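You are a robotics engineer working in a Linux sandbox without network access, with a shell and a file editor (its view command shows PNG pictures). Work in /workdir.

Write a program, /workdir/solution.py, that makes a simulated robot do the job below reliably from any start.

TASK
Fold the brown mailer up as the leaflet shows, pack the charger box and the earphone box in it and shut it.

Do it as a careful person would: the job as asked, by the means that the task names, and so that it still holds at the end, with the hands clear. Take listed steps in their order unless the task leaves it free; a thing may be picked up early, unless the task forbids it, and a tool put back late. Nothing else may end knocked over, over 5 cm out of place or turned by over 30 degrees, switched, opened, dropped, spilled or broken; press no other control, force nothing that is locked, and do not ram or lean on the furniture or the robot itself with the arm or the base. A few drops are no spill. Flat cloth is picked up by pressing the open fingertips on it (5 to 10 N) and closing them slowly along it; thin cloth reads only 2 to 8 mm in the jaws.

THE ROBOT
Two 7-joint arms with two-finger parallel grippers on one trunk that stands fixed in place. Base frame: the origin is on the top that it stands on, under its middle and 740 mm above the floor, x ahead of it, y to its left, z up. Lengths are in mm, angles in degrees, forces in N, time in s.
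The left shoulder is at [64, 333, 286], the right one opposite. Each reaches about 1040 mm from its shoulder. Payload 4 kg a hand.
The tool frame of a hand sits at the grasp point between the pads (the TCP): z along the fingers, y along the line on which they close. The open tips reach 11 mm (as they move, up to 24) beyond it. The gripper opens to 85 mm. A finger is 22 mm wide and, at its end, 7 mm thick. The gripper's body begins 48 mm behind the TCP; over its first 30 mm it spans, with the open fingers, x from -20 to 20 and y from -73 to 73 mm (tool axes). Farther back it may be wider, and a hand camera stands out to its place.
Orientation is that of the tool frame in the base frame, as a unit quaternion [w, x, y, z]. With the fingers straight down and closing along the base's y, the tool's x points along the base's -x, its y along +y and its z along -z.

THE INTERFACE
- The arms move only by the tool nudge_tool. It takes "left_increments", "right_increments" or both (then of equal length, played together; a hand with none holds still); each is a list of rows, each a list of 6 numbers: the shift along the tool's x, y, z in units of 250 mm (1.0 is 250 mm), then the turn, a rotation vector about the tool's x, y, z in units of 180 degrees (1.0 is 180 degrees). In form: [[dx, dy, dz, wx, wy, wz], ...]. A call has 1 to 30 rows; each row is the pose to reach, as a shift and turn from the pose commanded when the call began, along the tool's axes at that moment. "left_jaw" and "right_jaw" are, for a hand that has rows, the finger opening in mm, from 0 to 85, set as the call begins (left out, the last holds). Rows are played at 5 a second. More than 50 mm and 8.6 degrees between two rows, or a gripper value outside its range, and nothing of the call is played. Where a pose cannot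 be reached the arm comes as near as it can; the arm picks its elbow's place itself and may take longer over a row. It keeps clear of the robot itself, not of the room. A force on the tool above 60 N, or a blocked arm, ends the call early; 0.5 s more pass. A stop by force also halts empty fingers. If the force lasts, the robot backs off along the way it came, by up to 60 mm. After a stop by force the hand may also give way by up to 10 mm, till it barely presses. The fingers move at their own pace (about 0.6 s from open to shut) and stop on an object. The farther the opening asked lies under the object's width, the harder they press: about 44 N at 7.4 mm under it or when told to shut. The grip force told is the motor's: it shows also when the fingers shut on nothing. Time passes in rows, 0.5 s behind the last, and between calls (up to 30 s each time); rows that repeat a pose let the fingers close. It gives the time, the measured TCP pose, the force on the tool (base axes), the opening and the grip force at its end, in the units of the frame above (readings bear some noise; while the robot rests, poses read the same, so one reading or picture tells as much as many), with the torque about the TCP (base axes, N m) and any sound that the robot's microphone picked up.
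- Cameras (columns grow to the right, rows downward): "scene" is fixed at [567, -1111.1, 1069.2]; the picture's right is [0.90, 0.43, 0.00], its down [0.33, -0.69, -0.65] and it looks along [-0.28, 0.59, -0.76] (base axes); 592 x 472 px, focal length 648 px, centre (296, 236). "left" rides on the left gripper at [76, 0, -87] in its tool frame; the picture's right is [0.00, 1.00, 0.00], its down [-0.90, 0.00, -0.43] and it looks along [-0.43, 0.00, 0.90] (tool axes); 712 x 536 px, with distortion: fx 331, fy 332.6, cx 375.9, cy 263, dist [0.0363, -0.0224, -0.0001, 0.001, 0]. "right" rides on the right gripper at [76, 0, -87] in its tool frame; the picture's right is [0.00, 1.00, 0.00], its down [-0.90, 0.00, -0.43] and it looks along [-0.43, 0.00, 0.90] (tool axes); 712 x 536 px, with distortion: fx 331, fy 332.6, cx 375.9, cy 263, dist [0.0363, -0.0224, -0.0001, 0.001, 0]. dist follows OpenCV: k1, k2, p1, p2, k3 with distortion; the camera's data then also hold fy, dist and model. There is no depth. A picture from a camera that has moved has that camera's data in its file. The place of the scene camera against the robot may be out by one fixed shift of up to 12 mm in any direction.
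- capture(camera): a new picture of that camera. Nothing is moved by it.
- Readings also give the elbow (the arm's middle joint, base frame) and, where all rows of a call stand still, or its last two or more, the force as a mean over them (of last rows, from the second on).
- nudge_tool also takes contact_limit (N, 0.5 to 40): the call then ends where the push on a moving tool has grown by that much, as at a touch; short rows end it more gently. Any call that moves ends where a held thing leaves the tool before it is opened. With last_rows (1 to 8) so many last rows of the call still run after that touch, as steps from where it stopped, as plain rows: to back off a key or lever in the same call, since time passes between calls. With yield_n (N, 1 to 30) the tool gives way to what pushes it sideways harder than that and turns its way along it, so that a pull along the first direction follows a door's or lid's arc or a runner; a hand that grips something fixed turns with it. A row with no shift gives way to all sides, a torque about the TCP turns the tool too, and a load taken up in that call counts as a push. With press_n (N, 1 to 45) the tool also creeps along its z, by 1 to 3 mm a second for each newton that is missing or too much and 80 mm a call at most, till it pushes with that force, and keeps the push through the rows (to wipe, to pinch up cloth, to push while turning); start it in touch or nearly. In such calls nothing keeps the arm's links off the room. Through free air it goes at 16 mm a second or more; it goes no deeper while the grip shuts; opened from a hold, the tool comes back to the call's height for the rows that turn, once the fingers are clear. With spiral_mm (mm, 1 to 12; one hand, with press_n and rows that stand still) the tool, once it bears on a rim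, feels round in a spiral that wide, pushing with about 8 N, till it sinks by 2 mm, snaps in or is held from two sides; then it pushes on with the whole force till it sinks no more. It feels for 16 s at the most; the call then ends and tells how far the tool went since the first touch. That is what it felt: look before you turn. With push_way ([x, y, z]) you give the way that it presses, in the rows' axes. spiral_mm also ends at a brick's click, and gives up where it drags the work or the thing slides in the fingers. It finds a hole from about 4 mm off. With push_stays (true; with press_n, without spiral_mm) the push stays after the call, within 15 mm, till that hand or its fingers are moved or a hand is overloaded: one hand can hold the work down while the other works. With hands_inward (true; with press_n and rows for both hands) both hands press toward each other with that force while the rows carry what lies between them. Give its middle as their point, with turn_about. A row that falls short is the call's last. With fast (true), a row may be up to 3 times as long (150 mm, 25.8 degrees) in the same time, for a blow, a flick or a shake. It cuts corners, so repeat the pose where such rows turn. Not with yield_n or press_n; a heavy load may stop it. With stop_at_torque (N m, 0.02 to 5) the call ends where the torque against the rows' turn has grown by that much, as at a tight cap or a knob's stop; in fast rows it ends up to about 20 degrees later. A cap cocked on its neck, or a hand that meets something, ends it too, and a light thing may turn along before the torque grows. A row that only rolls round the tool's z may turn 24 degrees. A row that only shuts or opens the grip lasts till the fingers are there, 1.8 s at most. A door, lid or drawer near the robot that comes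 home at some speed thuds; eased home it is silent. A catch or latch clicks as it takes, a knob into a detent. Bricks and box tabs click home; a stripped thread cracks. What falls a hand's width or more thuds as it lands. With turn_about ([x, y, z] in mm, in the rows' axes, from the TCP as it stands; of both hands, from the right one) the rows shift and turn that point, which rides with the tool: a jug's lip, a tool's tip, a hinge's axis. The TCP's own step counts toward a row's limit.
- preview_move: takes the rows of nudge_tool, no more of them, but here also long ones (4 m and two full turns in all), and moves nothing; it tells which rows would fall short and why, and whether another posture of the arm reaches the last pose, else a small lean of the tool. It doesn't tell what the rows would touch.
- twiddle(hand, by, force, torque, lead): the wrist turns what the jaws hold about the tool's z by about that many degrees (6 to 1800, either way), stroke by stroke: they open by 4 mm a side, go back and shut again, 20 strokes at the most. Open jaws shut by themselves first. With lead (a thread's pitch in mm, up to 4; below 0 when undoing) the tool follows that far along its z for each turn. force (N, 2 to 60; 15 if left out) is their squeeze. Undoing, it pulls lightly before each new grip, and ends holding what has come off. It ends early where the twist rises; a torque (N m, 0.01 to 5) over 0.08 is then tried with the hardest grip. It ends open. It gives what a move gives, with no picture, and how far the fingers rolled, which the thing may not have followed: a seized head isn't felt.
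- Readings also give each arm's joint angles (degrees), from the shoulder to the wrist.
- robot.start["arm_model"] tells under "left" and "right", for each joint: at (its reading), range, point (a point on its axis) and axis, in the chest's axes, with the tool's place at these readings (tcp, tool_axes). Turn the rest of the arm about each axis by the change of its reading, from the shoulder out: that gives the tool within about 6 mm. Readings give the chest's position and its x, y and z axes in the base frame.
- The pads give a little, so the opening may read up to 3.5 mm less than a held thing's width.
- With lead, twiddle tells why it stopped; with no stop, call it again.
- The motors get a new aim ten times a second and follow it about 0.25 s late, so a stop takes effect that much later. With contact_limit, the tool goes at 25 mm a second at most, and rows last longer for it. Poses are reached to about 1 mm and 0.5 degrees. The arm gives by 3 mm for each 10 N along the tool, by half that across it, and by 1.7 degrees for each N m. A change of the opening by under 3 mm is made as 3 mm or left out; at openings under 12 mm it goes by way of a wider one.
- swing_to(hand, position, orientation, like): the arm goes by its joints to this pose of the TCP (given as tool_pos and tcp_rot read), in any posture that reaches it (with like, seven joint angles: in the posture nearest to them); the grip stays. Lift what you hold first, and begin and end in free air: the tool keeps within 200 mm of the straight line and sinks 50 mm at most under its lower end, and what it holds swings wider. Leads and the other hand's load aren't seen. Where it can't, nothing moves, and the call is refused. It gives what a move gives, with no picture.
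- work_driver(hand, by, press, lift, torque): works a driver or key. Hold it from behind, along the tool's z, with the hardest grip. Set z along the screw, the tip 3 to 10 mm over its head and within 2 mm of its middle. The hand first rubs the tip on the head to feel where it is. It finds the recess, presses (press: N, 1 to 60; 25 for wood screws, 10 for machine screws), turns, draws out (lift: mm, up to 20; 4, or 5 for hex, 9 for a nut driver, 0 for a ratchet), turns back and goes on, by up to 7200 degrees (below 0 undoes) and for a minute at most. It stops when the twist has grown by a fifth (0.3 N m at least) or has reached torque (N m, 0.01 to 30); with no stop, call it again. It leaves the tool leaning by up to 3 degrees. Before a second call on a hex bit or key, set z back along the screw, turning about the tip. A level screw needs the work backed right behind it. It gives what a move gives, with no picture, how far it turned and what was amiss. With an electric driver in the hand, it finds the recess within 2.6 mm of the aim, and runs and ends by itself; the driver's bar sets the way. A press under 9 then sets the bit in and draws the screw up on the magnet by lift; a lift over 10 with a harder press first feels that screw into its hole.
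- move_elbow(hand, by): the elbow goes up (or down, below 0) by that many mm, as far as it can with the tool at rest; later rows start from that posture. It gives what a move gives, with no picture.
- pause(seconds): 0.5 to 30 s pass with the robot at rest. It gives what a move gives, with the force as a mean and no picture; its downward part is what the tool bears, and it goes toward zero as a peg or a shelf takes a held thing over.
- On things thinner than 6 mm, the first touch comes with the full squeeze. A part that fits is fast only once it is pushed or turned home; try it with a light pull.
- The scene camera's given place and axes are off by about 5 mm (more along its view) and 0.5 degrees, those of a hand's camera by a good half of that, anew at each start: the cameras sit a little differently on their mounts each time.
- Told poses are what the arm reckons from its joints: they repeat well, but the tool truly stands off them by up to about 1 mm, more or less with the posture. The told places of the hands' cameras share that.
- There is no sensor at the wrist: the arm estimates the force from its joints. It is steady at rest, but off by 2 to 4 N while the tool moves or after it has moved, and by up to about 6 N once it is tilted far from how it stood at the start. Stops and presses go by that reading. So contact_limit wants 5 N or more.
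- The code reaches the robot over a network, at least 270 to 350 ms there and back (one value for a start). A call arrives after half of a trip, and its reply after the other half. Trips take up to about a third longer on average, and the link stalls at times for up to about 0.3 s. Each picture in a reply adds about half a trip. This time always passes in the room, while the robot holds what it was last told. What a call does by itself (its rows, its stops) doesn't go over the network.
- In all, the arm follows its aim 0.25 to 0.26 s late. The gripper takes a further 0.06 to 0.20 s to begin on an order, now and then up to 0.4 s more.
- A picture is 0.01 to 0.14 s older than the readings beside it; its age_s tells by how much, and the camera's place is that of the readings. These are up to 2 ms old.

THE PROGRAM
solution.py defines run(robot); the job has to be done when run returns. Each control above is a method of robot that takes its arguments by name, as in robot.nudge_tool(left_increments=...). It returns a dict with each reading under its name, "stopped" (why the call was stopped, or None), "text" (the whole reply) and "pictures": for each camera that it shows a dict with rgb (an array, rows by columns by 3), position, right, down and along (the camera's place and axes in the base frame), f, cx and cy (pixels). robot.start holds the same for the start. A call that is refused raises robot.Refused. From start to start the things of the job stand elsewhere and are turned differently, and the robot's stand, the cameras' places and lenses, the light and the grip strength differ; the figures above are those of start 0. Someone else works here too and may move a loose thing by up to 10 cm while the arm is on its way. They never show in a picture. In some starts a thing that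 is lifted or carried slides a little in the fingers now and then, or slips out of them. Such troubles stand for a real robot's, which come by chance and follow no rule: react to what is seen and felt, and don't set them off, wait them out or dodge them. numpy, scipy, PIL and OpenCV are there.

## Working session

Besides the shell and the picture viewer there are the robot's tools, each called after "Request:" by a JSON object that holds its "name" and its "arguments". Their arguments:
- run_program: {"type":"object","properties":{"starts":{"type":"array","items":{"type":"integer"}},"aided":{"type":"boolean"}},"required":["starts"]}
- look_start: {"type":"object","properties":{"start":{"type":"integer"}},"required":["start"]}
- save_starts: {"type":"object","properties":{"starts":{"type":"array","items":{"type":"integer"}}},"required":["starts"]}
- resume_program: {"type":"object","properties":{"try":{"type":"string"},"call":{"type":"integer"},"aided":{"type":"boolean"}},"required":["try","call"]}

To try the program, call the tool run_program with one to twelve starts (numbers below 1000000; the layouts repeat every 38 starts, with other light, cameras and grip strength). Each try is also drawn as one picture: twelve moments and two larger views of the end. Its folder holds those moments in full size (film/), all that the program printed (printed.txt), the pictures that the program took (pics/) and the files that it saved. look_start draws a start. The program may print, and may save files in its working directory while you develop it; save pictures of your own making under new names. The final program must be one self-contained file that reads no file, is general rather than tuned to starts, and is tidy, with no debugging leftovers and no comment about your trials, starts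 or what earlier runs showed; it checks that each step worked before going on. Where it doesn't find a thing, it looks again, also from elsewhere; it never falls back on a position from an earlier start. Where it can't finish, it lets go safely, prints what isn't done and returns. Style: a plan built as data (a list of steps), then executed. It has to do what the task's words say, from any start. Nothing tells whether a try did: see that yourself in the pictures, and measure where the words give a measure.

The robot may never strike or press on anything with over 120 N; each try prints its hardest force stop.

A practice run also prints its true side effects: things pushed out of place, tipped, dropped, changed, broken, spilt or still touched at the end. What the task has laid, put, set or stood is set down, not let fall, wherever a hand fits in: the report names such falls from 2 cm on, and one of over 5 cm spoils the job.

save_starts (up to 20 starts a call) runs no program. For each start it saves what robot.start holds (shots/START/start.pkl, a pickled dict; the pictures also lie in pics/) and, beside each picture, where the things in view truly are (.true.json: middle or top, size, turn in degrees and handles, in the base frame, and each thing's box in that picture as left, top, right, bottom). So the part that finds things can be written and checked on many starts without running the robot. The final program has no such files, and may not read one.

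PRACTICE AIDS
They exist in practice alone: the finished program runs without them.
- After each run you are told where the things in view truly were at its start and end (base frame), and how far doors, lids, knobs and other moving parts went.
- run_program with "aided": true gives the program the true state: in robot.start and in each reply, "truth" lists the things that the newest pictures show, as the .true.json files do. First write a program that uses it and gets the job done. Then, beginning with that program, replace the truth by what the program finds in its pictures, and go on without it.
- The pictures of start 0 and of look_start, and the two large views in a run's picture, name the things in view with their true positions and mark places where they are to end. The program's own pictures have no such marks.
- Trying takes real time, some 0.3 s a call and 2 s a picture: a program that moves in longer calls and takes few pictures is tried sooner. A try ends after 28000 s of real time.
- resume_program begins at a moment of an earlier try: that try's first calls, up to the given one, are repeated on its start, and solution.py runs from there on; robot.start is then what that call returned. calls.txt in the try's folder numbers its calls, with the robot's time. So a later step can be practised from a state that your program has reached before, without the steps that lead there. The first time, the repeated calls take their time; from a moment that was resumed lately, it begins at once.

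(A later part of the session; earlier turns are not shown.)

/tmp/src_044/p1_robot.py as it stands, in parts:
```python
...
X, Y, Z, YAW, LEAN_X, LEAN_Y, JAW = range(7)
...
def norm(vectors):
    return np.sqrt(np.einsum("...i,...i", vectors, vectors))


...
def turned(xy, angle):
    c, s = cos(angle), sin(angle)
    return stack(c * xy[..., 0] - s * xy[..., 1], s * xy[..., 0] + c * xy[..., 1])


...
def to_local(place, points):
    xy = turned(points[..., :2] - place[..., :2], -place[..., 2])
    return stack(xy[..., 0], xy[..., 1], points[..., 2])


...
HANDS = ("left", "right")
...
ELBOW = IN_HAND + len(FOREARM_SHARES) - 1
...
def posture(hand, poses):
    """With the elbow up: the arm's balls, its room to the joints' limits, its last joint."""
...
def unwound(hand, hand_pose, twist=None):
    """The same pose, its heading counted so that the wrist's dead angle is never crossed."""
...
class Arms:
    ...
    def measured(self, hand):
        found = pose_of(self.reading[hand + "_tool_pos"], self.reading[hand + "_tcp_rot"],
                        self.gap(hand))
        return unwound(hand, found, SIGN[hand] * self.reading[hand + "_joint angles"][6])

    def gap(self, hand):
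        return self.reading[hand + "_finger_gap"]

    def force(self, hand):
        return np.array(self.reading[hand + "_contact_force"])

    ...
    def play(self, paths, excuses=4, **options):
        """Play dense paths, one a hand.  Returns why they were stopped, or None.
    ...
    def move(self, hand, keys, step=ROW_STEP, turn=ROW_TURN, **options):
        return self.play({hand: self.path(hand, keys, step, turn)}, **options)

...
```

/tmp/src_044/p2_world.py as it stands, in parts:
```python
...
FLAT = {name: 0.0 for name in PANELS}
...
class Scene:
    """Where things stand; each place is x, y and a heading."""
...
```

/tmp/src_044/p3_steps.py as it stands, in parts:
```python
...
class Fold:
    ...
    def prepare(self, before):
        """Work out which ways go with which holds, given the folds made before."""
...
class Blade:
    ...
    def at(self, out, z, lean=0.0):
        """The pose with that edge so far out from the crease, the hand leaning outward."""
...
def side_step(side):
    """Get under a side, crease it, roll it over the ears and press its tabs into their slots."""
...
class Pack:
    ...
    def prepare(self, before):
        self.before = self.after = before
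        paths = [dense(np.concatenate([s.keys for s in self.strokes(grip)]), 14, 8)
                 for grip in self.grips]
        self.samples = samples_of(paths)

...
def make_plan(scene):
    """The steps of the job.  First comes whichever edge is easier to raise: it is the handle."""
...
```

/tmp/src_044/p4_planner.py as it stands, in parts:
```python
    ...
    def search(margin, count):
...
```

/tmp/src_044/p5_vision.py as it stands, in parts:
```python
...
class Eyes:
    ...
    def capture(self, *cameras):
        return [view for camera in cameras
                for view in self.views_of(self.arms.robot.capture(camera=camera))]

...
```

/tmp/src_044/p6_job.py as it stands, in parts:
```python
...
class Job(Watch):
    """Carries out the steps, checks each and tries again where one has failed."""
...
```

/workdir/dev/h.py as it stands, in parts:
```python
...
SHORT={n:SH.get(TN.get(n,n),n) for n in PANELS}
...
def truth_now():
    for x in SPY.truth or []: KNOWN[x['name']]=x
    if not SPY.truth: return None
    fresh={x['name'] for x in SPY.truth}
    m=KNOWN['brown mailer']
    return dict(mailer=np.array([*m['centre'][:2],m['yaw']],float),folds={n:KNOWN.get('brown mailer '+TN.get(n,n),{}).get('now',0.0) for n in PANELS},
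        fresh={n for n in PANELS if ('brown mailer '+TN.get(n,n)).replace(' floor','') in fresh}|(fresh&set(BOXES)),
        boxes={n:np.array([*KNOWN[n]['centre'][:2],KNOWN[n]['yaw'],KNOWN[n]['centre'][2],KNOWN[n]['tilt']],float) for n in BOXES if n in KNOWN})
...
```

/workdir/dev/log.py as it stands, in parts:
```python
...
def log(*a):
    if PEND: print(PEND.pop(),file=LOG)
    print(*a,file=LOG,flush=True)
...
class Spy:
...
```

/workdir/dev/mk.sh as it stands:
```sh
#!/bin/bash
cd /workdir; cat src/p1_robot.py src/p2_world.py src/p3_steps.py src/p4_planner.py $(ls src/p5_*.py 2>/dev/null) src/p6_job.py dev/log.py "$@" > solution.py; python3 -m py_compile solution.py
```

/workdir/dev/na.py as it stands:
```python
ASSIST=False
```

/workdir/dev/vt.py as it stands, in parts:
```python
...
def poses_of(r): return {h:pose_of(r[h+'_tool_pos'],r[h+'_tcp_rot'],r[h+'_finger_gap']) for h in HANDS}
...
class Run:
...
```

```bash
cd /workdir; cat src/p4_planner.py; python3 -c "
import pickle;s=pickle.load(open('shots/0/start.pkl','rb'));
for h in ('left','right'):
    m=s['arm_model'][h]; print(h,m if not isinstance(m,dict) else {k:(v if k!='joints' else '') for k,v in m.items()})
    for j in m.get('joints',[]): print('  ',j)
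" | cut -c1-260
```

```text
# ---------------------------------------------------------------- where and how to work

AMPLE = 30.0                # room beyond this counts for little
ENOUGH = 8.0                # with this much room a step is done where the mailer lies
MOVE_COST, GRIP_COST = 700.0, 400.0
GRID_AXES = np.arange(80, 681, 40.0), np.arange(-720, 721, 40.0), np.arange(-180, 180, 15.0)
GRID = np.stack(np.meshgrid(*GRID_AXES, indexing="ij"), -1).reshape(-1, 3)
GRID_SHAPE = tuple(len(axis) for axis in GRID_AXES)
FLOOR_CORNERS = PANELS["floor"].outline * [0.8, 0.8, 1]


def in_chunks(function, items, size):
    parts = [function(items[k:k + size]) for k in range(0, max(len(items), 1), size)]
    return np.concatenate(parts)


def lying_room(scene, places, points):
    """The room that card with these edge points has at each place."""
    raised = points[points[:, 2] > 8]

    def room(some):
        gaps = [scene.room_gap(to_base(some[:, None], points)).min(-1) - 12,
                scene.inset(to_base(some[:, None], FLOOR_CORNERS)).min(-1)]
        upright = to_base(some[:, None], raised)
        return np.min(gaps + [rod_gap(upright, a, b).min(-1, initial=999) - r - 8
                              for a, b, r in STAND[:5]], 0)
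    return in_chunks(room, places, 2000)


def swept_card(step):
    """Edge points of the card on its way through a step."""
    states = [{name: angle + share * (step.after[name] - angle)
               for name, angle in step.before.items()} for share in (0, 0.2, 0.6, 1)]
    return thinned(np.concatenate([card_points(folds) for folds in states]), 24)


def best_ways(scene, step, places, held=None):
    """For each place: room, working hand, way and hold.  A hold already taken is favoured."""
    def best(some):
        found = np.zeros((len(some), 4))
        found[:, 0] = -99
        for index, hand in enumerate(HANDS):
            work, work_room, twist = scene.reach(hand, placed(some[:, None, None], step.samples))
            work_room = np.where(np.ptp(twist, axis=-1) < 180, work_room.min(-1), -99)
            rows = np.flatnonzero(work_room.max(-1) > -10)
            holds = placed(some[rows, None], step.holds)
            hold, hold_room, _ = scene.reach(OTHER[hand], holds)
            hold_room = np.minimum(hold_room, scene.inset(holds[..., :3]) - 12)
            rooms = np.broadcast_arrays(work_room[rows, :, None], hold_room[:, None], step.fits)
            room = np.minimum(np.min(rooms, 0), AMPLE)
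            bonus = 0.02 * np.minimum(rooms, 70).sum(0) - step.awkward
            if held is not None and held[0] == OTHER[hand]:
                bonus = bonus + 12 * ((norm(step.holds - held[1]) < 1) & (room > ENOUGH))
            room, bonus = (part.reshape(len(rows), step.fits.size) for part in (room, bonus))
            top = np.argsort(-room - bonus, -1)[:, :12 if len(places) > 1 else 200]
            ways, takes = np.unravel_index(top, step.fits.shape)
            line = np.arange(len(rows))[:, None]
            apart = mutual_gap(work[rows[:, None], ways], hold[line, takes, None]).min(-1)
            merit = np.minimum(room[line, top], step.gain * (apart - ARMS_APART)) + bonus[line, top]
            pick = line[:, 0], merit.argmax(-1)
            better = merit[pick] > found[rows, 0]
            found[rows[better]] = stack(merit[pick], index, ways[pick], takes[pick])[better]
        return found

    found = np.zeros((len(places), 4))
    swept = swept_card(step)
    found[:, 0] = np.minimum(lying_room(scene, places, swept[swept[:, 2] > 8]), 99)
    if step.slides:
        slid = to_base(places[:, None], FLOOR_CORNERS - [0, step.slides, 0])
        found[:, 0] = np.minimum(found[:, 0], scene.inset(slid).min(-1))
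    rows = np.flatnonzero(found[:, 0] > -10)
    lying = found[rows, 0]
    found[rows] = in_chunks(best, places[rows], 60)
    found[rows, 0] = np.minimum(found[rows, 0], 2 * lying + 6)
    return found


def cost_of(room):
    return np.where(room > 0, 0.6 * np.maximum(AMPLE - room, 0) ** 2, np.inf)


def within_reach(scene):
    spans = np.array([norm(GRID[:, :2] - SHOULDER[hand][:2]) for hand in HANDS])
    return (spans.max(0) < 900) & (spans.min(0) > 150) & (scene.inset(GRID * [1, 1, 0]) > 45)


def outlook(scene, steps):
    """For each step and each place of the grid, what it costs to do it there and go on."""
    rows = np.flatnonzero(within_reach(scene))
    costs, onward = {}, np.zeros(len(GRID))
    for step in reversed(steps):
        cost = np.full(len(GRID), np.inf)
        cost[rows] = cost_of(step.rooms(scene, GRID[rows]))
        costs[step.name] = cost + onward
        onward = np.minimum(costs[step.name], min(costs[step.name].min() + MOVE_COST, 1e5))
    return costs


def handles(folds):
    """The grips by which the mailer can be drawn over the table: (hand, pose) each."""
    names = ["front wall"] if folds["front wall"] > 40 else ["flap"] if folds["flap"] > 40 else []
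    return [(hand, grip) for name in names for hand in HANDS
            for grip in grips_on(name, (0,), (-24, 0, 24))]


def drag_room(scene, hand, grip, places, points):
    _, room, twist = scene.reach(hand, placed(places, grip))
    return np.minimum(room, lying_room(scene, places, points) + 5), twist


def between(start, end, step=20.0, turn=6.0):
    count = int(max(norm(end[:2] - start[:2]) / step, abs(end[2] - start[2]) / turn)) + 1
    return np.linspace(start, end, count + 1)


def plan_drag(scene, costs):
    """The legs, (hand, grip, places) each, that take the mailer to the best place in reach."""
    grips, points = handles(scene.folds), card_points(scene.folds)
    rows = np.flatnonzero(scene.inset(GRID * [1, 1, 0]) > 45)
    lying = lying_room(scene, GRID[rows], points)
    rows, lying = rows[lying > 0], lying[lying > 0]
    count, places = len(rows), GRID[rows]
    index = np.full(len(GRID), -1)
    index[rows] = np.arange(count)
    index = np.pad(index.reshape(GRID_SHAPE), ((1, 1), (1, 1), (0, 0)), constant_values=-1)
    pairs = np.concatenate([stack(index, np.roll(index, shift, (0, 1, 2))).reshape(-1, 2)
                            for shift in itertools.product((-1, 0, 1), repeat=3) if any(shift)])
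    a, b = pairs[pairs.min(1) >= 0].astype(int).T
    length = lambda p, q: np.hypot(norm(p[..., :2] - q[..., :2]), 1.5 * wrap(p[..., 2] - q[..., 2]))
    source, first = count * (len(grips) + 1), length(places, scene.mailer)
    edges = []
    for layer, (hand, grip) in enumerate(grips, 1):
        _, room, twist = scene.reach(hand, placed(places, grip))
        worry = 0.4 * (1 + (np.maximum(AMPLE - np.minimum(room, lying), 0) / 12) ** 2)
        good = (room[a] > 3) & (room[b] > 3) & (np.abs(twist[a] - twist[b]) < 60)
        nodes, free = layer * count + np.arange(count), np.flatnonzero(room > 3)
        edges += [stack(nodes[a], nodes[b], length(places[a], places[b]) * worry[b])[good],
                  stack(nodes, np.arange(count), 1.0)[free],
                  stack(np.arange(count), nodes, GRIP_COST + 150 * worry)[free]]
        _, here, twist_here = scene.reach(hand, placed(scene.mailer[None], grip))
        if here[0] > 0:
            near = free[(first[free] < 75) & (np.abs(twist[free] - twist_here) < 60)]
            edges.append(stack(source, nodes[near], first[near] + cost_of(here[0]) + 1))
    edges = np.concatenate(edges) if edges else np.zeros((0, 3))
    graph = coo_matrix((edges[:, 2], edges[:, :2].astype(int).T), (source + 1, source + 1))
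    distance, previous = dijkstra(graph.tocsr(), indices=source, return_predecessors=True)
    total = distance[:count] + costs[rows]
    if not np.isfinite(total).any():
        raise Halt("there is no place within reach at which to go on")
    chain = [int(total.argmin())]
    while previous[chain[0]] != source:
        chain.insert(0, previous[chain[0]])
    legs, start = [], scene.mailer
    for layer, nodes in itertools.groupby(chain, lambda node: node // count):
        if layer:
            way = np.array([start] + [places[node % count] for node in nodes])
            way[:, 2] = np.unwrap(way[:, 2], period=360)
            legs.append((*grips[layer - 1], straightened(scene, *grips[layer - 1], way, points)))
            start = way[-1]
    return legs


def straightened(scene, hand, grip, way, points):
    """The way with its corners cut wherever that leaves as much room."""
    rooms = drag_room(scene, hand, grip, way, points)[0]
    kept = [0]
    while kept[-1] < len(way) - 1:
        for end in range(len(way) - 1, kept[-1], -1):
            room, twist = drag_room(scene, hand, grip, between(way[kept[-1]], way[end]), points)
            if (room.min() > min(rooms[kept[-1]:end + 1].min() - 2, 20)
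                    and np.abs(np.diff(twist)).max() < 60):
                break
        kept.append(end)
    return np.concatenate([between(way[i], way[j])[1:] for i, j in zip(kept, kept[1:])])


SHOVES = stack(*np.meshgrid(*2 * [np.arange(-150, 151, 30.0)]), 0).reshape(-1, 3)
SHOVERS = with_jaw(shifted(holds_at([(0, 70)], [(0, 0), (0, 90)] + [(14, way) for way in range(0, 360, 45)]),
                           z=4), 0)


def plan_shove(scene, step):
    """What it costs to get room for a step by sliding the flat blank, and the stroke for it."""
    shares = np.linspace(0, 2, 9)[:, None, None]
    lying = lying_room(scene, (scene.mailer + shares * SHOVES).reshape(-1, 3), card_points(scene.folds))
    clear = np.cumprod(lying.reshape(len(shares), -1) >= min(lying[0], 0) - 1, 0)
    length = norm(SHOVES)
    costs = cost_of(step.rooms(scene, scene.mailer + SHOVES)) + length + 200 * (length > 0)
    best = np.where(clear[4], costs, np.inf).argmin()
    if not clear[4, best] or np.isinf(costs[best]):
        return np.inf, np.zeros(3)
    return costs[best], SHOVES[best] * (2 if clear[8, best] and length[best] < 90 else 1)


def rest_poses(scene, hand, start):
    """Poses high up round the arm's base, as far round as the arm can swing from that start."""
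    way = np.arange(-120, 121, 20.0)
    x, y, _ = SHOULDER[hand]
    poses = np.array([pose(x + out * cos(way), y + out * sin(way), z, way + yaw, jaw=start[JAW])
                      for out, z in ((300, 400), (380, 300), (270, 230)) for yaw in (-80, 0, 80)])
    bars = np.cumsum(scene.reach(hand, poses)[1].max(0) < -30)
    here = np.abs(way - way_from_base(hand, start)).argmin()
    return poses[:, np.abs(bars - bars[here]) <= 1].reshape(-1, 7)


def air_room(scene, hand, poses, other, load=None):
    """The room at poses in free air, and the last joint; other holds the other arm's balls."""
    balls, room, twist = scene.reach(hand, poses)
    gaps = [room, poses[:, Z] - 4, mutual_gap(balls, other) - ARMS_APART]
    low, radii = balls[:, :IN_HAND], RADII[:IN_HAND]
    if load is not None:
        held = poses[:, None, :3] + load @ hand_axes(poses)
        gaps += [(gap - LOAD_RADIUS - 8).min(-1) for gap in (
            held[..., 2], scene.room_gap(held), *(rod_gap(held, a, b) - r for a, b, r in STAND))]
        low, radii = np.concatenate([low, held], 1), np.r_[radii, [LOAD_RADIUS] * len(load)]
    if scene.mailer is not None:
        gaps.append((card_gap(to_local(scene.mailer, low), scene.folds) - radii).min(-1) - 8)
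    gaps += [(scene.box_gap(low, name) - radii).min(-1) - 5 for name in scene.boxes]
    return np.min(gaps, 0), twist


POSE_SCALE = np.array([1, 1, 1, 1.5, 4, 4, 0])


def plan_route(scene, hand, start, goal, other, load=None):
    """A dense path through free air, or None.  It is sought among poses strewn about."""
    ends = with_jaw(np.array([start, unwound(hand, goal)]), max(start[JAW], goal[JAW]))
    end_rooms = air_room(scene, hand, ends, other, load)[0]
    chance = np.random.default_rng(0)

    def spare(poses, margin):
        room, twist = air_room(scene, hand, poses, other, load)
        near = norm((poses[:, None] - ends) * POSE_SCALE) * margin / 200 + end_rooms - 3
        return room - np.minimum(near.min(-1), margin), twist

    def passes(a, b, margin):
        room, twist = spare(np.r_[[a], dense([a, b], 18, 8)], margin)
        return room.min() >= 0 and np.abs(np.diff(twist)).max() < 90

    def search(margin, count):
        share = np.clip(chance.uniform(-0.6, 1.6, (count, 1)), 0, 1)
        sizes = chance.choice([0.25, 0.5, 1, 2], (count, 3))[:, [0, 0, 0, 1, 2, 2, 2]]
        scatter = sizes * [80, 80, 60, 30, 10, 10, 0]
        nodes = ends[0] + share * (ends[1] - ends[0]) + scatter * (
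            chance.normal(size=(count, 7)) + np.eye(7)[Z])
        nodes = np.r_[nodes, rest_poses(scene, hand, ends[0])]
        nodes = nodes[(spare(nodes, margin)[0] > 2) & (norm(nodes[:, LEAN_X:JAW]) < 45)]
        nodes = np.r_[ends, nodes]
        costs = norm((nodes[:, None] - nodes) * POSE_SCALE) ** 1.6
        tried = {}
        for _ in range(500):
            previous = dijkstra(costs, indices=1, return_predecessors=True)[1]
            chain = [0]
            while previous[chain[-1]] >= 0:
                chain.append(previous[chain[-1]])
            if chain[-1] != 1:
                return None
            for edge in zip(chain, chain[1:]):
                if edge not in tried:
                    tried[edge] = passes(*nodes[list(edge)], margin)
                    costs[edge[::-1]] *= tried[edge]
            if all(tried[edge] for edge in zip(chain, chain[1:])):
                return nodes[chain]

    for margin, count in ((30, 250), (14, 500), (4, 1200)):
        keys = ends if passes(*ends, margin) else search(margin, count)
        if keys is not None:
            kept = [0]
            while kept[-1] < len(keys) - 1:
                kept.append(next(k for k in range(len(keys) - 1, 0, -1) if k == kept[-1] + 1
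                                 or passes(keys[kept[-1]], keys[k], margin)))
            return with_jaw(dense(keys[kept]), goal[JAW])
    return None


def grip_room(scene, hand, name, grips, places=None):
    """The room that a hand has to take a box by these grips, where it lies or at those places."""
    places = scene.boxes[name] if places is None else places[:, None]
    poses = placed(places, grips)
    balls, room, _ = scene.reach(hand, poses)
    room = np.minimum(room, scene.reach(hand, shifted(poses, z=70))[1])
    low = balls[..., :IN_HAND, :]
    gaps = [room] + [(scene.box_gap(low, other) - RADII[:IN_HAND]).min(-1) + 4
                     for other in scene.boxes if other != name]
    raised = [panel for panel, outline in outlines(scene.folds).items() if outline[:, 2].max() > 8]
    if raised:
        gaps.append(hand_gap(to_local(scene.mailer, low), scene.folds, raised))
    return np.min(gaps, 0)


def packing_room(scene, hand, name):
    """The room that a hand has for each packing grip, from either end of a box."""
    return grip_room(scene, hand, name, Pack.grips, scene.boxes[name] + [[0, 0, 0], [0, 0, 180]])


def footprint(step, place):
    """Points on the table that the card or the fingers may pass over in a step."""
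    tips = step.samples.reshape(-1, 7)[:, :3]
    ring = 35 * stack(cos(np.arange(0, 360, 60)), sin(np.arange(0, 360, 60)), 0)
    points = np.r_[swept_card(step), (tips[tips[:, Z] < 45][:, None] + ring).reshape(-1, 3)]
    return to_base(place, thinned(points[points[:, 2] < 45] * [1, 1, 0], 24))


def trail(folds, places):
    """Points on the table that the card passes over as it is drawn along."""
    points = card_points(folds)
    swept = to_base(places[:, None], points[points[:, 2] < 45] * [1, 1, 0])
    return thinned(swept.reshape(-1, 3), 16)


def ground_needed(scene, steps, costs):
    """Points on the table that the card is likely to pass over in these steps."""
    scene, ground = replace(scene), []
    for step in steps:
        scene.folds = step.before
        if handles(scene.folds) and step.rooms(replace(scene, boxes={}), scene.mailer[None])[0] < ENOUGH:
            places = np.concatenate([leg[2] for leg in plan_drag(scene, costs[step.name])])
            ground.append(trail(scene.folds, places))
            scene.mailer = places[-1]
        ground.append(footprint(step, scene.mailer))
    return thinned(np.concatenate(ground), 24)


def plan_parking(scene, name, ground, packer=None):
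    """Choices of (hand, grip, place) that take a box off that ground, the best first.

    If the hand that is to pack it is given, the place is for that hand, before the mailer.
    """
    spots = GRID[(GRID[:, 2] % 30 == 0) & (scene.inset(GRID * [1, 1, 0]) > 70)]
    others = [place[None, :2] for other, place in scene.boxes.items() if other != name]
    apart = in_chunks(lambda some: norm(some[:, None, :2] - ground[:, :2]).min(-1), spots, 500) - 56
    for other in others:
        apart = np.minimum(apart, 2 * (norm(spots[:, :2] - other) - 125))
    spots, apart = spots[apart > 10], apart[apart > 10]
    far = 0.05 * norm(spots[:, :2] - scene.boxes[name][:2])
    if packer:
        far = norm(to_local(scene.mailer, spots)[:, :2] - [0, -150])
    awkward = norm(BOX_GRIPS[:, [X, LEAN_X, LEAN_Y]] * [0.3, 0.1, 1.0])
    found = []
    for hand in HANDS:
        ease = np.minimum(grip_room(scene, hand, name, BOX_GRIPS), AMPLE) - awkward
        later = np.max([grip_room(scene, packer or hand, name, Pack.grips[:1], spots + [0, 0, turn])
                        for turn in (0, 180)], (0, 2))
        for index in [k for k in np.argsort(-ease)[:6] if ease[k] + awkward[k] > -4]:
            level = BOX_GRIPS[index] * LEVEL
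            room = np.minimum(grip_room(scene, hand, name, level[None], spots)[:, 0], later)
            merit = (3 * ease[index] + 3 * np.minimum(room, AMPLE) + np.minimum(apart, 130) - far
                     - 9999 * (room < ENOUGH))
            found += [(merit[k], hand, BOX_GRIPS[index], spots[k]) for k in np.argsort(-merit)[:2]]
    return [choice[1:] for choice in sorted(found, key=lambda choice: -choice[0]) if choice[0] > -5000]


LENS, LENS_TILT = np.array([76.0, 0.0, 111.0]), 25.5        # a hand's camera, along the hand's axes
STANCES = np.array([pose(0, 0, 0, yaw, lean, toward) for yaw in range(0, 360, 30)
                    for lean in (0, 15, 30) for toward in range(0, 360 if lean else 1, 45)])


def plan_views(scene, hand, start, other, targets, unlike=()):
    """Poses from which a hand's camera sees these groups of points, the best first."""
    poses = np.tile(with_jaw(STANCES, start[JAW]), (3, 1))
    distance = np.repeat([220, 290, 390], len(STANCES))[:, None]
    poses[:, :3] = targets[0].mean(0) + (
        (distance * [sin(10), 0, cos(10)] - LENS)[:, None] @ hand_axes(poses))[:, 0]
    poses = np.r_[[start], poses]
    room, twist = air_room(scene, hand, poses, other)
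    room[0] = AMPLE
    poses[:, YAW] = way_from_base(hand, poses) - twist + wrap(
        poses[:, YAW] - way_from_base(hand, poses) + twist)
    poses, room = poses[room > 12], room[room > 12]
    axes = hand_axes(poses)
    eyes = (poses[:, :3] + LENS @ axes)[:, None]
    merit = 0.004 * np.minimum(room, AMPLE) - 0.0006 * norm((poses - start) * POSE_SCALE)
    merit[0] += 0.08
    for earlier in unlike:
        merit -= np.maximum(1 - np.abs(wrap(poses[:, YAW] - earlier[YAW])) / 100, 0)
    blocks = np.r_[np.c_[other, RADII], [(*(a + share * (b - a)), r) for a, b, r in STAND
                                         for share in np.linspace(0, 1, 5)]]
    for points in targets:
        rays = points - eyes
        length = norm(rays)
        rays /= length[..., None]
        x, side, up = np.moveaxis(rays @ axes.swapaxes(1, 2), -1, 0)
        ahead, high = turned(stack(-up, x), LENS_TILT).transpose(2, 0, 1)
        seen = (np.abs(high - 0.35 * ahead) < 0.39 * ahead) & (np.abs(side) < 0.95 * ahead)
        centres = blocks[:, :3] - eyes
        along = np.clip(rays @ centres.swapaxes(1, 2), 0, length[..., None])
        seen &= (norm(centres)[:, None] ** 2 - along ** 2 > blocks[:, 3] ** 2).all(-1)
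        if scene.mailer is not None:
            seen &= ~behind_card(to_local(scene.mailer, points - 5 * rays),
                                 to_local(scene.mailer, eyes), scene.folds)
        merit += (seen * np.sqrt(250 / np.maximum(length, 200))).mean(-1)
    return poses[np.argsort(-merit)]
left {'at': [49.67, 24.48, 3.6, 87.61, -1.65, 67.86, 134.32], 'range': [[-175.0, 175.0], [-126.0, 126.0], [-175.0, 175.0], [2.0, 145.0], [-175.0, 175.0], [-117.0, 117.0], [-175.0, 175.0]], 'point': [[60.0, 330.0, -128.3], [64.1, 333.5, 0.0], [125.4, 271.2, 191
right {'at': [12.71, 11.9, 45.41, 99.08, -8.84, 72.63, -145.3], 'range': [[-175.0, 175.0], [-126.0, 126.0], [-175.0, 175.0], [2.0, 145.0], [-175.0, 175.0], [-117.0, 117.0], [-175.0, 175.0]], 'point': [[60.0, -330.0, -128.3], [61.2, -335.2, 0.0], [104.9, -331.9
```

```bash
cd /workdir; tail -60 /tmp/load.txt | awk 'NR%4==0' | cut -c1-150; grep -h -A1 "stopped" runs/04[0-4]*/log.txt | grep -v "^--" | grep "l\[[-0-9]* [-0-9]* [23][0-9]\]\|r\[[-0-9]* [-0-9]* [23][0-9]\]" | sed 's/ [A-Za-z]*=-*[0-9]*//g' | cut -c1-220 | head -12; cat > /tmp/j2.py <<'E'
exec(open('/workdir/dev/vt.py').read())
for name in sorted(glob.glob('/workdir/runs/04[234]*')):
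    try: R=Run(name.split('/')[-1])
    except Exception as e: print(name,'skip'); continue
    out=[]
    for id in sorted(R.rec['caps']):
        r=R.rec['caps'][id]['reading']
        if id[1]=='scene': continue
        h=id[1]; q=r[h+'_joint angles']; p=poses_of(r)[h]; b,room,j7=posture(h,p)
        if abs(q[2])>50: out.append('%s%d(%d,%d,%d|%d)'%(h[0],id[0],*q[:3],norm(b[ELBOW]-r[h+'_elbow'])))
    print(name[-11:],' '.join(out))
E
python3 /tmp/j2.py
```

```text
09:16:13 18 2108 6.05
09:24:13 18 2055 0.23
09:32:13 12 1477 0.02
09:40:13 12 1475 0.06
09:48:14 0 321 0.02
042_start61 
042_start83 r0(26,16,60|83)
043_start61 
043_start83 r0(26,16,60|83) r134(9,9,52|46) r139(9,9,52|47)
44_start112 
044_start76 
044_start78 
044_start81 r0(17,31,54|117) r33(79,-24,156|52) r40(174,-36,148|97) r46(127,-47,162|56) r59(175,-58,102|301)
044_start87 
044_start94 
```

```bash
cd /workdir; cat dev/log.py; sed -n 185,192p runs/044_start78/calls.txt | cut -c1-300; ls dev
```

```text
# ---- dev logging
import time as _time
np.set_printoptions(precision=1, suppress=True, linewidth=220)
LOG=open('log.txt','w')
PEND=[]
def log(*a):
    if PEND: print(PEND.pop(),file=LOG)
    print(*a,file=LOG,flush=True)
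_play=Arms.play
def _logged(self,paths,*a,**k):
    r=_play(self,paths,*a,**k)
    if PEND:
        for h in paths:
            if norm(self.lag(h))>1.4: PEND[0]+=' lag%s'%np.round(self.lag(h),1)
        print(PEND.pop(),file=LOG,flush=True)
    return r
Arms.play=_logged
SH={'right inner wall':'Ri','right wall top':'Rt','right outer wall':'Ro','right front ear':'Rfe','right back ear':'Rbe','right lid wing':'Rw','left inner wall':'Li','left wall top':'Lt','left outer wall':'Lo','left front ear':'Lfe','left back ear':'Lbe','left lid wing':'Lw','front wall':'F','back wall':'B','lid':'Lid','tuck flap':'T'}
def tstr(r):
    out=[]
    for x in sorted(r.get('truth',[]) or [],key=lambda x:SH.get(x['name'][13:],'')):
        n=x['name']
        if n=='brown mailer': out.append('M%d,%d,%d y%d t%d'%(*x['centre'],x['yaw'],x['tilt']))
        elif n[13:] in SH and abs(x['now'])>=1: out.append('%s=%d'%(SH[n[13:]],x['now']))
    return ' '.join(out)
class Spy:
    def __init__(s,r): s.r=r; s.start=r.start; s.Refused=r.Refused; s.n=0; s.truth=r.start.get('truth')
    def __getattr__(s,name):
        f=getattr(s.r,name)
        def call(**k):
            r=f(**k); s.n+=1
            if r.get('truth'): s.truth=r['truth']
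            if name in('nudge_tool','pause','move_elbow'):
                hs=[h for h in HANDS if h+'_increments' in k]
                fs=' '.join('%s[%d %d %d]'%(h[0],*r[h+'_contact_force']) for h in HANDS)
                extra=[l for l in r['text'].split('\n') if 'reach' in l or 'short' in l]
                if PEND: print(PEND.pop(),file=LOG,flush=True)
                PEND.append(' '.join(map(str,('  #%d %.0fs'%(s.n,r['time_s']),name[:5],''.join(h[0].upper()+str(len(k[h+'_increments']))+' g%.1f'%r[h+'_finger_gap'] for h in hs),fs,tstr(r),r['stopped'] or '',r.get('sound') or '',*extra))))
            return r
        return call
185 462.0 s nudge_tool
186 464.1 s nudge_tool
187 465.8 s nudge_tool
188 472.6 s nudge_tool
189 476.4 s pause
190 479.6 s nudge_tool
191 482.9 s nudge_tool
192 485.0 s nudge_tool
a0.py
a1.py
a2.py
a3.py
a4.py
a5.py
e1.py
e2.py
e3.py
e4.py
e5.py
e6.py
e7.py
fake.py
h.py
lay.pkl
lay.py
lay2.py
lg.sh
lib0.py
log.py
mk.sh
na.py
seq.py
vis0.py
vt.py
wk.sh
```

```bash
cd /workdir; cat > dev/x0.py <<'E'

# ---- experiment base: resume with the scene of an earlier run
def resumed(robot,name,state,holder=None,hold=None,upto=None):
    global SPY,JOB
    SPY=Spy(robot); J=JOB=Job(SPY); d='/workdir/runs/'+name
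    S=_pk.load(open(f'{d}/state_{state}.pkl','rb')); J.scene.__dict__.update(S['scene']); J.eyes.flaws.update(S['flaws']); J.eyes.greys=S['greys']
    J.held,J.anchor=S['held'],S['anchor']
    J.costs={k:np.float64(v) for k,v in _pk.load(open(d+'/costs.pkl','rb')).items()}
    if holder:
        J.held=holder,np.array(hold,float); J.anchor=unwound(holder,J.at(J.held[1]))
    for h in HANDS:
        if J.arms.gap(h)<12: J.arms.told[h][JAW]=0
    steps=make_plan(Scene(**{**S['scene'],'folds':FLAT})) if upto is None else None
    return J,S
def fine(J,hand,keys,step=12,every=2):
    path=J.arms.path(hand,J.at(keys),step)
    for k in range(0,len(path),every):
        J.arms.play({hand:path[k:k+every]}); state(J,hand)
def state(J,hand):
    T=truth_now(); p=to_local(T['mailer'],J.arms.measured(hand)[:3]); f=turned(J.arms.force(hand),-T['mailer'][2])
    log('      tip',p,'f',f,round(J.arms.force(hand)[2],1),' '.join('%s=%.0f'%(SHORT[n],x) for n,x in T['folds'].items() if SHORT[n] in ('Ro','Rt','Ri','B','F','Rbe','Rfe')))
E
cat > dev/x1.py <<'E'
def run(robot):
    J,S=resumed(robot,'044_start78',168,'right',[-52,-56.5,26,180,-36,0,34],1)
    step=side_step('right'); step.prepare({**J.scene.folds,'back wall':90,'flap':45})
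    J.scene.mailer=truth_now()['mailer']+[-0.3,-0.3,-0.4]
    here=J.arms.told['left']
    way=min(step.ways,key=lambda w:norm((unwound('left',J.at(w[4].keys[-1]))-here)[3:6]))
    log(way[4].keys[-1],J.at(way[4].keys[-1]),here)
    fine(J,'left',way[5].keys)
    SPY.capture(camera='left'); SPY.capture(camera='right'); SPY.capture(camera='scene')
    J.arms.move('left',J.at(way[6].keys),22); state(J,'left')
E
dev/mk.sh dev/na.py dev/h.py dev/x0.py dev/x1.py
```

```text
(no output)
```

Request:
{"name": "resume_program", "arguments": {"try": "044_start78", "call": 187, "aided": true}}

```text
start 78: the program ran to its end; ended at 491 s after 19 calls; force stops 0; side effects: ml box front is still touched; picture: runs/045_start78/film.png
truly, at the start (base frame, mm): brown mailer middle [239.0, 397.0, 2.0], turned -151.0 degrees; charger box middle [516.0, 734.0, 10.0], turned 68.0 degrees; brown mailer inside top [240.0, 394.0, 3.0], turned -151.0 degrees; mailer leaflet middle [406.0, 46.0, 133.0], turned -153.0 degrees; brown mailer left inner wall middle [412.0, 495.0, 2.0], turned to 0.0 degrees (shut 90.0, open 0.0); brown mailer left wall top middle [382.0, 478.0, 2.0], turned to 0.0 degrees (shut 90.0, open 0.0); brown mailer left front ear middle [301.0, 532.0, 2.0], turned to -0.0 degrees (shut 90.0, open 0.0); brown mailer left outer wall middle [352.0, 461.0, 2.0], turned to -0.0 degrees (shut 90.0, open 0.0); brown mailer tuck flap middle [364.0, 173.0, 2.0], turned to -0.0 degrees (shut 90.0, open 0.0); brown mailer left back ear middle [386.0, 380.0, 2.0], turned to 0.0 degrees (shut 90.0, open 0.0); brown mailer front wall middle [196.0, 474.0, 2.0], turned to 0.0 degrees (shut 90.0, open 0.0); brown mailer right lid wing middle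 [228.0, 191.0, 2.0], turned to 0.0 degrees (shut 90.0, open 0.0); brown mailer lid middle [324.0, 245.0, 2.0], turned to -0.0 degrees (shut 90.0, open 0.0); brown mailer left lid wing middle [420.0, 299.0, 2.0], turned to 0.0 degrees (shut 90.0, open 0.0); brown mailer back wall middle [282.0, 320.0, 2.0], turned to -0.0 degrees (shut 90.0, open 0.0); brown mailer right back ear middle [176.0, 263.0, 2.0], turned to 0.0 degrees (shut 90.0, open 0.0)
truly, at the end (base frame, mm): brown mailer middle [361.0, 478.0, 2.0], turned 75.0 degrees; charger box middle [679.0, 720.0, 10.0], turned 0.0 degrees; brown mailer inside top [357.0, 480.0, 3.0], turned 75.0 degrees; earphone box middle [0.0, 170.0, 9.0], turned 25.0 degrees; brown mailer left front ear middle [389.0, 347.0, 32.0], turned to -12.9 degrees (shut 90.0, open 0.0); brown mailer front wall middle [415.0, 464.0, 33.0], turned to 90.3 degrees (shut 90.0, open 0.0); brown mailer right inner wall middle [394.0, 600.0, 79.0], turned to 37.3 degrees (shut 90.0, open 0.0); brown mailer left outer wall middle [326.0, 353.0, 2.0], turned to 0.5 degrees (shut 90.0, open 0.0); brown mailer right wall top middle [399.0, 616.0, 50.0], turned to 40.2 degrees (shut 90.0, open 0.0); brown mailer left wall top middle [317.0, 320.0, 2.0], turned to 0.5 degrees (shut 90.0, open 0.0); brown mailer right lid wing middle [321.0, 604.0, 119.0], turned to 1.4 degrees (shut 90.0, open 0.0); brown mailer right outer wall middle [393.0, 595.0, 24.0], turned to 45.5 degrees (shut 90.0, open 0.0); brown mailer right front ear middle [416.0, 563.0, 32.0], turned to 87.9 degrees (shut 90.0, open 0.0); brown mailer left back ear middle [266.0, 381.0, 31.0], turned to -10.6 degrees (shut 90.0, open 0.0); brown mailer back wall middle [302.0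, 495.0, 33.0], turned to 82.3 degrees (shut 90.0, open 0.0); brown mailer right back ear middle [352.0, 581.0, 35.0], turned to 87.0 degrees (shut 90.0, open 0.0)
truly, parts that move: brown mailer left inner wall turns from 90 (shut) to 0 (open) degrees: 0 at the start, -0.1 to 0.5 on the way, 0.4 at the end; brown mailer left wall top turns from 90 (shut) to 0 (open) degrees: 0 at the start, -0.5 to 0.5 on the way, 0.5 at the end; brown mailer left front ear turns from 90 (shut) to 0 (open) degrees: -0 at the start, -27.9 to -0 on the way, -12.9 at the end; brown mailer left outer wall turns from 90 (shut) to 0 (open) degrees: -0 at the start, -0.1 to 5.2 on the way, 0.5 at the end; brown mailer tuck flap turns from 90 (shut) to 0 (open) degrees: -0 at the start, -0 to 107 on the way, 43.8 at the end; brown mailer left back ear turns from 90 (shut) to 0 (open) degrees: 0 at the start, -24 to 0.4 on the way, -10.6 at the end; brown mailer front wall turns from 90 (shut) to 0 (open) degrees: 0 at the start, 0 to 147 on the way, 90.3 at the end; brown mailer right lid wing turns from 90 (shut) to 0 (open) degrees: 0 at the start, 0 to 6.6 on the way, 1.4 at the end
```

```bash
cd /workdir; grep -v "^  #" runs/045_start78/log.txt | cut -c1-200; ls runs/045_start78/pics | tail -4; python3 - <<'E'
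import cv2,glob,numpy as np
fs=sorted(glob.glob('/workdir/runs/045_start78/pics/*.png'),key=lambda f:int(f.split('/')[-1].split('_')[0]))[-3:]
ims=[cv2.resize(cv2.imread(f),(600,452)) for f in fs]
cv2.imwrite('/tmp/v.png',np.hstack(ims))
E
```

```text
[227.   -6.   18.7 -90.   18.  -14.    0. ] [430.5 693.8  18.7 -16.4  18.5  13.3   0. ] [426.9 696.   18.5 -15.8  18.4  13.4   0. ]
      tip [217.   -6.5  32.9] f [1.4 1.4] -2.1 F=90 B=83 Rfe=88 Rbe=87 Ro=8 Rt=0 Ri=0
      tip [199.6 -14.2  46.4] f [0.1 2.3] -1.5 F=90 B=81 Rfe=88 Rbe=87 Ro=12 Rt=0 Ri=0
      tip [185.8 -18.1  60.9] f [-0.2 -0.6] -1.3 F=90 B=81 Rfe=88 Rbe=87 Ro=20 Rt=0 Ri=0
      tip [171.3 -22.6  75.8] f [0.2 1.1] -3.5 F=90 B=81 Rfe=88 Rbe=87 Ro=34 Rt=0 Ri=0
      tip [157.  -27.3  91. ] f [-0.1  1.5] -1.9 F=90 B=81 Rfe=88 Rbe=87 Ro=47 Rt=0 Ri=0
      tip [134.6 -30.5  98.2] f [-0.9  1.3] -1.4 F=90 B=81 Rfe=88 Rbe=87 Ro=59 Rt=0 Ri=0
      tip [113.2 -28.9 102.6] f [0.3 1. ] -0.6 F=90 B=81 Rfe=88 Rbe=87 Ro=72 Rt=0 Ri=0
      tip [ 92.7 -29.7 102.4] f [ 1.1 -0.3] -1.4 F=90 B=81 Rfe=89 Rbe=88 Ro=84 Rt=0 Ri=0
      tip [ 76.5 -27.8  96. ] f [ 1.8 -0.3] -1.0 F=90 B=81 Rfe=90 Rbe=90 Ro=90 Rt=0 Ri=0
      tip [ 62.7 -29.   86.1] f [0.8 0.5] 0.3 F=90 B=81 Rfe=90 Rbe=90 Ro=90 Rt=0 Ri=0
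      tip [ 53.1 -29.2  73.4] f [-0.8 -0.2] 1.0 F=90 B=81 Rfe=90 Rbe=90 Ro=90 Rt=0 Ri=0
      tip [ 47.7 -20.6  55.2] f [-0.4 -1.2] 3.0 F=90 B=82 Rfe=90 Rbe=90 Ro=90 Rt=0 Ri=0
      tip [ 47.8 -12.8  39.3] f [-2.4 -0.2] 1.8 F=90 B=82 Rfe=90 Rbe=90 Ro=90 Rt=0 Ri=0
      tip [49.5 -7.8 25.5] f [-2.6  0.8] -0.3 F=90 B=82 Rfe=90 Rbe=90 Ro=90 Rt=0 Ri=0
      tip [52.1 -6.9 19.5] f [-1.1 -0.1] -0.3 F=90 B=83 Rfe=90 Rbe=90 Ro=90 Rt=0 Ri=0
      tip [163.3 -30.4 115.6] f [-1.2  0.2] -2.0 F=90 B=82 Rfe=88 Rbe=90 Ro=46 Rt=40 Ri=37
241_right.json
241_right.png
242_scene.json
242_scene.png
```

View /tmp/v.png

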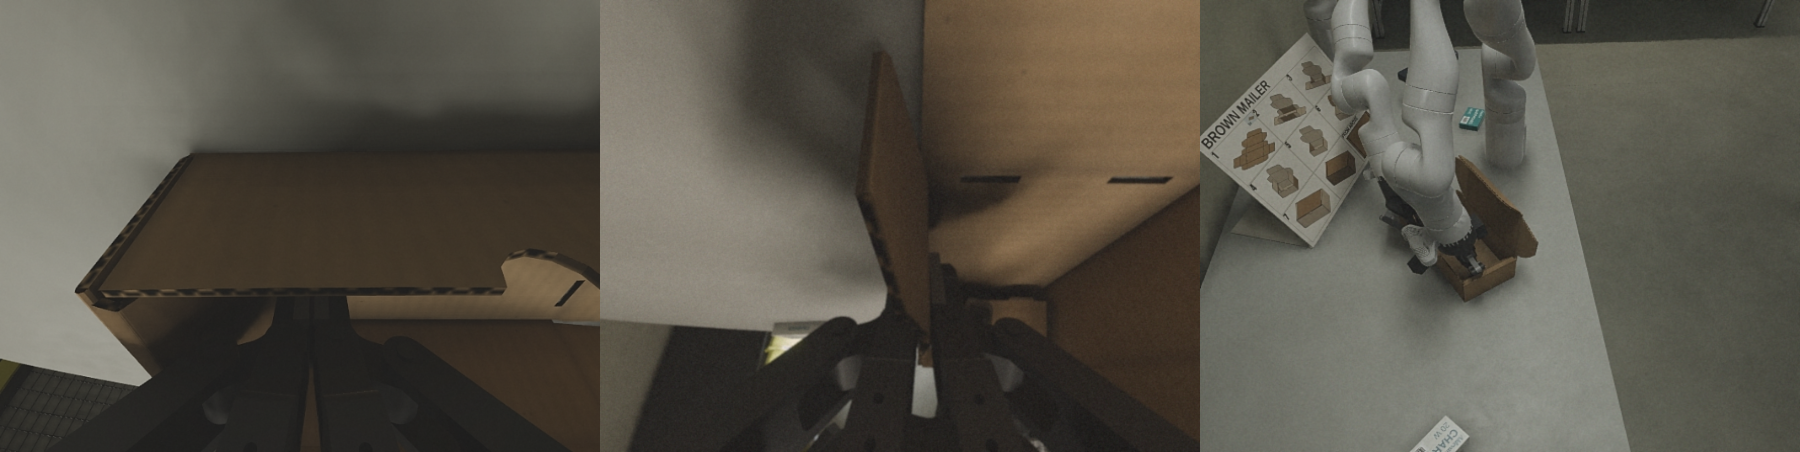

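```bash
cd /workdir; sed -i "s/    J.scene.mailer=truth_now/    [SPY.capture(camera=c) for c in ('left','right','scene')]; SPY.pause(seconds=0.5)\n    J.scene.mailer=truth_now/" dev/x1.py; dev/mk.sh dev/na.py dev/h.py dev/x0.py dev/x1.py; grep "^  #" runs/045_start78/log.txt | sed -n 10,12p | cut -c1-250
```

```text
  #10 479s nudge L2 g0.0 l[0 0 0] r[-1 -1 -1] M360,478,2 y75 t0 B=81 F=90 Lbe=-10 Lfe=-12 Rbe=90 Rfe=90 Ro=90 Rw=1 T=43  
  #11 480s nudge L2 g0.0 l[0 0 1] r[-1 0 -1] M360,478,2 y75 t0 B=81 F=90 Lbe=-10 Lfe=-12 Rbe=90 Rfe=90 Ro=90 Rw=1 T=43  
  #12 482s nudge L2 g0.0 l[1 0 3] r[-1 -2 -1] M360,479,2 y75 t0 B=81 F=90 Lbe=-10 Lfe=-12 Rbe=90 Rfe=89 Ro=90 Rw=1  
```

Request:
{"name": "resume_program", "arguments": {"try": "044_start78", "call": 187, "aided": true}}

```text
start 78: the program ran to its end; ended at 494 s after 23 calls; force stops 0; side effects: ml box front is still touched; picture: runs/046_start78/film.png
truly, at the start (base frame, mm): brown mailer middle [239.0, 397.0, 2.0], turned -151.0 degrees; charger box middle [516.0, 734.0, 10.0], turned 68.0 degrees; brown mailer inside top [240.0, 394.0, 3.0], turned -151.0 degrees; mailer leaflet middle [406.0, 46.0, 133.0], turned -153.0 degrees; brown mailer left inner wall middle [412.0, 495.0, 2.0], turned to 0.0 degrees (shut 90.0, open 0.0); brown mailer left wall top middle [382.0, 478.0, 2.0], turned to 0.0 degrees (shut 90.0, open 0.0); brown mailer left front ear middle [301.0, 532.0, 2.0], turned to -0.0 degrees (shut 90.0, open 0.0); brown mailer left outer wall middle [352.0, 461.0, 2.0], turned to -0.0 degrees (shut 90.0, open 0.0); brown mailer tuck flap middle [364.0, 173.0, 2.0], turned to -0.0 degrees (shut 90.0, open 0.0); brown mailer left back ear middle [386.0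, 380.0, 2.0], turned to 0.0 degrees (shut 90.0, open 0.0); brown mailer front wall middle [196.0, 474.0, 2.0], turned to 0.0 degrees (shut 90.0, open 0.0); brown mailer right lid wing middle [228.0, 191.0, 2.0], turned to 0.0 degrees (shut 90.0, open 0.0); brown mailer lid middle [324.0, 245.0, 2.0], turned to -0.0 degrees (shut 90.0, open 0.0); brown mailer left lid wing middle [420.0, 299.0, 2.0], turned to 0.0 degrees (shut 90.0, open 0.0); brown mailer back wall middle [282.0, 320.0, 2.0], turned to -0.0 degrees (shut 90.0, open 0.0); brown mailer right back ear middle [176.0, 263.0, 2.0], turned to 0.0 degrees (shut 90.0, open 0.0)
truly, at the end (base frame, mm): brown mailer middle [360.0, 479.0, 2.0], turned 75.0 degrees; charger box middle [679.0, 720.0, 10.0], turned 0.0 degrees; brown mailer inside top [357.0, 480.0, 3.0], turned 75.0 degrees; earphone box middle [0.0, 170.0, 9.0], turned 25.0 degrees; brown mailer left front ear middle [388.0, 347.0, 32.0], turned to -12.9 degrees (shut 90.0, open 0.0); brown mailer front wall middle [415.0, 464.0, 33.0], turned to 90.3 degrees (shut 90.0, open 0.0); brown mailer right inner wall middle [394.0, 598.0, 79.0], turned to 39.7 degrees (shut 90.0, open 0.0); brown mailer left outer wall middle [326.0, 353.0, 2.0], turned to 0.5 degrees (shut 90.0, open 0.0); brown mailer right wall top middle [398.0, 615.0, 51.0], turned to 39.2 degrees (shut 90.0, open 0.0); brown mailer left wall top middle [316.0, 320.0, 2.0], turned to 0.5 degrees (shut 90.0, open 0.0); brown mailer right lid wing middle [320.0, 604.0, 119.0], turned to 1.4 degrees (shut 90.0, open 0.0); brown mailer right outer wall middle [393.0, 594.0, 25.0], turned to 46.7 degrees (shut 90.0, open 0.0); brown mailer right front ear middle [416.0, 563.0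, 32.0], turned to 87.9 degrees (shut 90.0, open 0.0); brown mailer left back ear middle [266.0, 381.0, 31.0], turned to -10.6 degrees (shut 90.0, open 0.0); brown mailer back wall middle [302.0, 495.0, 33.0], turned to 81.6 degrees (shut 90.0, open 0.0); brown mailer right back ear middle [351.0, 581.0, 35.0], turned to 87.0 degrees (shut 90.0, open 0.0)
truly, parts that move: brown mailer left inner wall turns from 90 (shut) to 0 (open) degrees: 0 at the start, 0 to 0.4 on the way, 0.4 at the end; brown mailer left wall top turns from 90 (shut) to 0 (open) degrees: 0 at the start, 0 to 0.5 on the way, 0.5 at the end; brown mailer left front ear turns from 90 (shut) to 0 (open) degrees: -0 at the start, -12.9 to -0 on the way, -12.9 at the end; brown mailer left outer wall turns from 90 (shut) to 0 (open) degrees: -0 at the start, -0 to 0.8 on the way, 0.5 at the end; brown mailer tuck flap turns from 90 (shut) to 0 (open) degrees: -0 at the start, -0 to -0 on the way, -0 at the end; brown mailer left back ear turns from 90 (shut) to 0 (open) degrees: 0 at the start, -10.6 to 0 on the way, -10.6 at the end; brown mailer front wall turns from 90 (shut) to 0 (open) degrees: 0 at the start, 0 to 91.6 on the way, 90.3 at the end; brown mailer right lid wing turns from 90 (shut) to 0 (open) degrees: 0 at the start, 0 to 1.4 on the way, 1.4 at the end
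```

```bash
cd /workdir; grep -v "^  #" runs/046_start78/log.txt | cut -c1-200
```

```text
[227.   -6.   18.7 -90.   18.  -14.    0. ] [430.5 693.8  18.7 -16.4  18.5  13.3   0. ] [426.9 696.   18.5 -15.8  18.4  13.4   0. ]
      tip [216.5  -6.9  33.5] f [3.4 1.5] -1.4 F=90 B=83 Rfe=88 Rbe=87 Ro=8 Rt=22 Ri=16
      tip [198.7  -8.3  46.3] f [1.  1.6] -2.1 F=92 B=82 Rfe=88 Rbe=87 Ro=11 Rt=36 Ri=16
      tip [186.  -18.7  61.4] f [-0.3  1.4] -2.5 F=90 B=81 Rfe=88 Rbe=87 Ro=21 Rt=37 Ri=15
      tip [170.9 -22.7  76.2] f [-0.5  0.4] -1.5 F=90 B=81 Rfe=88 Rbe=87 Ro=34 Rt=34 Ri=13
      tip [157.1 -27.5  90.2] f [ 1.2 -1. ] -2.4 F=90 B=81 Rfe=88 Rbe=87 Ro=46 Rt=30 Ri=10
      tip [134.2 -29.3  97.9] f [0.6 0.3] -0.5 F=90 B=81 Rfe=88 Rbe=87 Ro=59 Rt=30 Ri=10
      tip [113.2 -29.4 102. ] f [-1.  -0.4] -2.3 F=90 B=81 Rfe=88 Rbe=87 Ro=71 Rt=28 Ri=10
      tip [ 93.1 -28.9 102.7] f [ 0.2 -2.3] -1.3 F=90 B=81 Rfe=89 Rbe=88 Ro=84 Rt=26 Ri=8
      tip [ 76.6 -29.   96.5] f [0.9 1.2] -1.8 F=90 B=81 Rfe=90 Rbe=90 Ro=90 Rt=33 Ri=11
      tip [ 63.2 -28.7  86.6] f [-0.3  1.5] -1.1 F=90 B=81 Rfe=90 Rbe=90 Ro=90 Rt=52 Ri=15
      tip [ 52.9 -28.8  73.6] f [-0.3  0.3] 1.9 F=90 B=81 Rfe=90 Rbe=90 Ro=90 Rt=61 Ri=26
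      tip [ 47.  -20.6  54.8] f [-1.3  0.6] 1.0 F=90 B=82 Rfe=90 Rbe=90 Ro=90 Rt=65 Ri=46
      tip [ 48.4 -12.4  39. ] f [-1.6  0.1] -0.3 F=90 B=82 Rfe=90 Rbe=90 Ro=90 Rt=68 Ri=60
      tip [49.4 -8.2 25.7] f [-1.9 -0.3] 0.0 F=90 B=82 Rfe=90 Rbe=90 Ro=90 Rt=71 Ri=71
      tip [51.5 -7.4 19.7] f [-3.4 -0.8] 0.0 F=90 B=82 Rfe=90 Rbe=90 Ro=90 Rt=72 Ri=75
      tip [163.4 -30.3 116. ] f [-0.7 -0.3] -1.7 F=90 B=82 Rfe=88 Rbe=90 Ro=47 Rt=39 Ri=40
```

```bash
cd /workdir; for r in 044_start78 044_start76 044_start87 044_start112 043_start83 043_start61; do echo "$r"; awk '/== back wall/{f=1} /== left wing/{f=0} f' runs/$r/log.txt | python3 -c "
import sys,re
out=[];last=None
for l in sys.stdin:
    if l.startswith('=='): out.append('\n  '+l[3:].strip()+':'); last=None
    m=re.search(r' B=(\d+)',l)
    if m and m.group(1)!=last: last=m.group(1); out.append(last)
print(' '.join(out)[1:])
"; done
```

```text
044_start78
  back wall: 46 54 139 141 144 146 87 
  right back ear: 86 85 83 82 78 
  right front ear: 77 
  right side: 77 92 85 84 83 82 81 80 90 85 84 83 82 83 82 81 91 85 83 81 82 81 80 91 87 85 84 83 84 83 82 81 91 87 86 84 83 84 82 81 91 86 85 83 82 83 82
044_start76
  back wall: 46 55 139 142 144 147 88 
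  right back ear: 88 87 84 83 77 
  right front ear: 77 78 
  right side: 78 77 92 87 86 85 84 90 88 87 86 87 88 
  left back ear: 88 
  left front ear: 88 
  left side: 88 91 87 88 89
044_start87
  back wall: 46 55 138 142 144 148 88 
  right back ear: 88 86 84 79 
  right front ear: 79 
  right side: 79 78 77 92 88 87 86 84 85 92 89 86 87 88 
  left back ear: 88 
  left front ear: 88 
  left side: 88 91 87 88 89
044_start112
  back wall: 45 56 139 142 145 150 90 
  right back ear: 90 88 86 85 79 77 
  right front ear: 77 78 
  right side: 78 77 92 89 88 85 86 85 91 89 87 88 
  left back ear: 88 
  left front ear: 88 
  left side: 88 91 87 88 89
043_start83
  back wall: 46 56 139 142 145 148 89 
  right back ear: 88 86 82 80 78 76 77 78 
  right front ear: 79 
  right side: 79 92 87 85 84 91 89 86 88 
  left back ear: 88 
  left front ear: 88 
  left side: 88 91 87 88 89
043_start61
  back wall: 46 55 138 142 145 148 88 
  right back ear: 88 87 86 81 80 79 78 
  right front ear: 78 
  right side: 78 92 87 86 85 84 85 84 91 87 86 85 87 88 
  left back ear: 88 89 
  left front ear: 89 
  left side: 89 91 87 88 89
```

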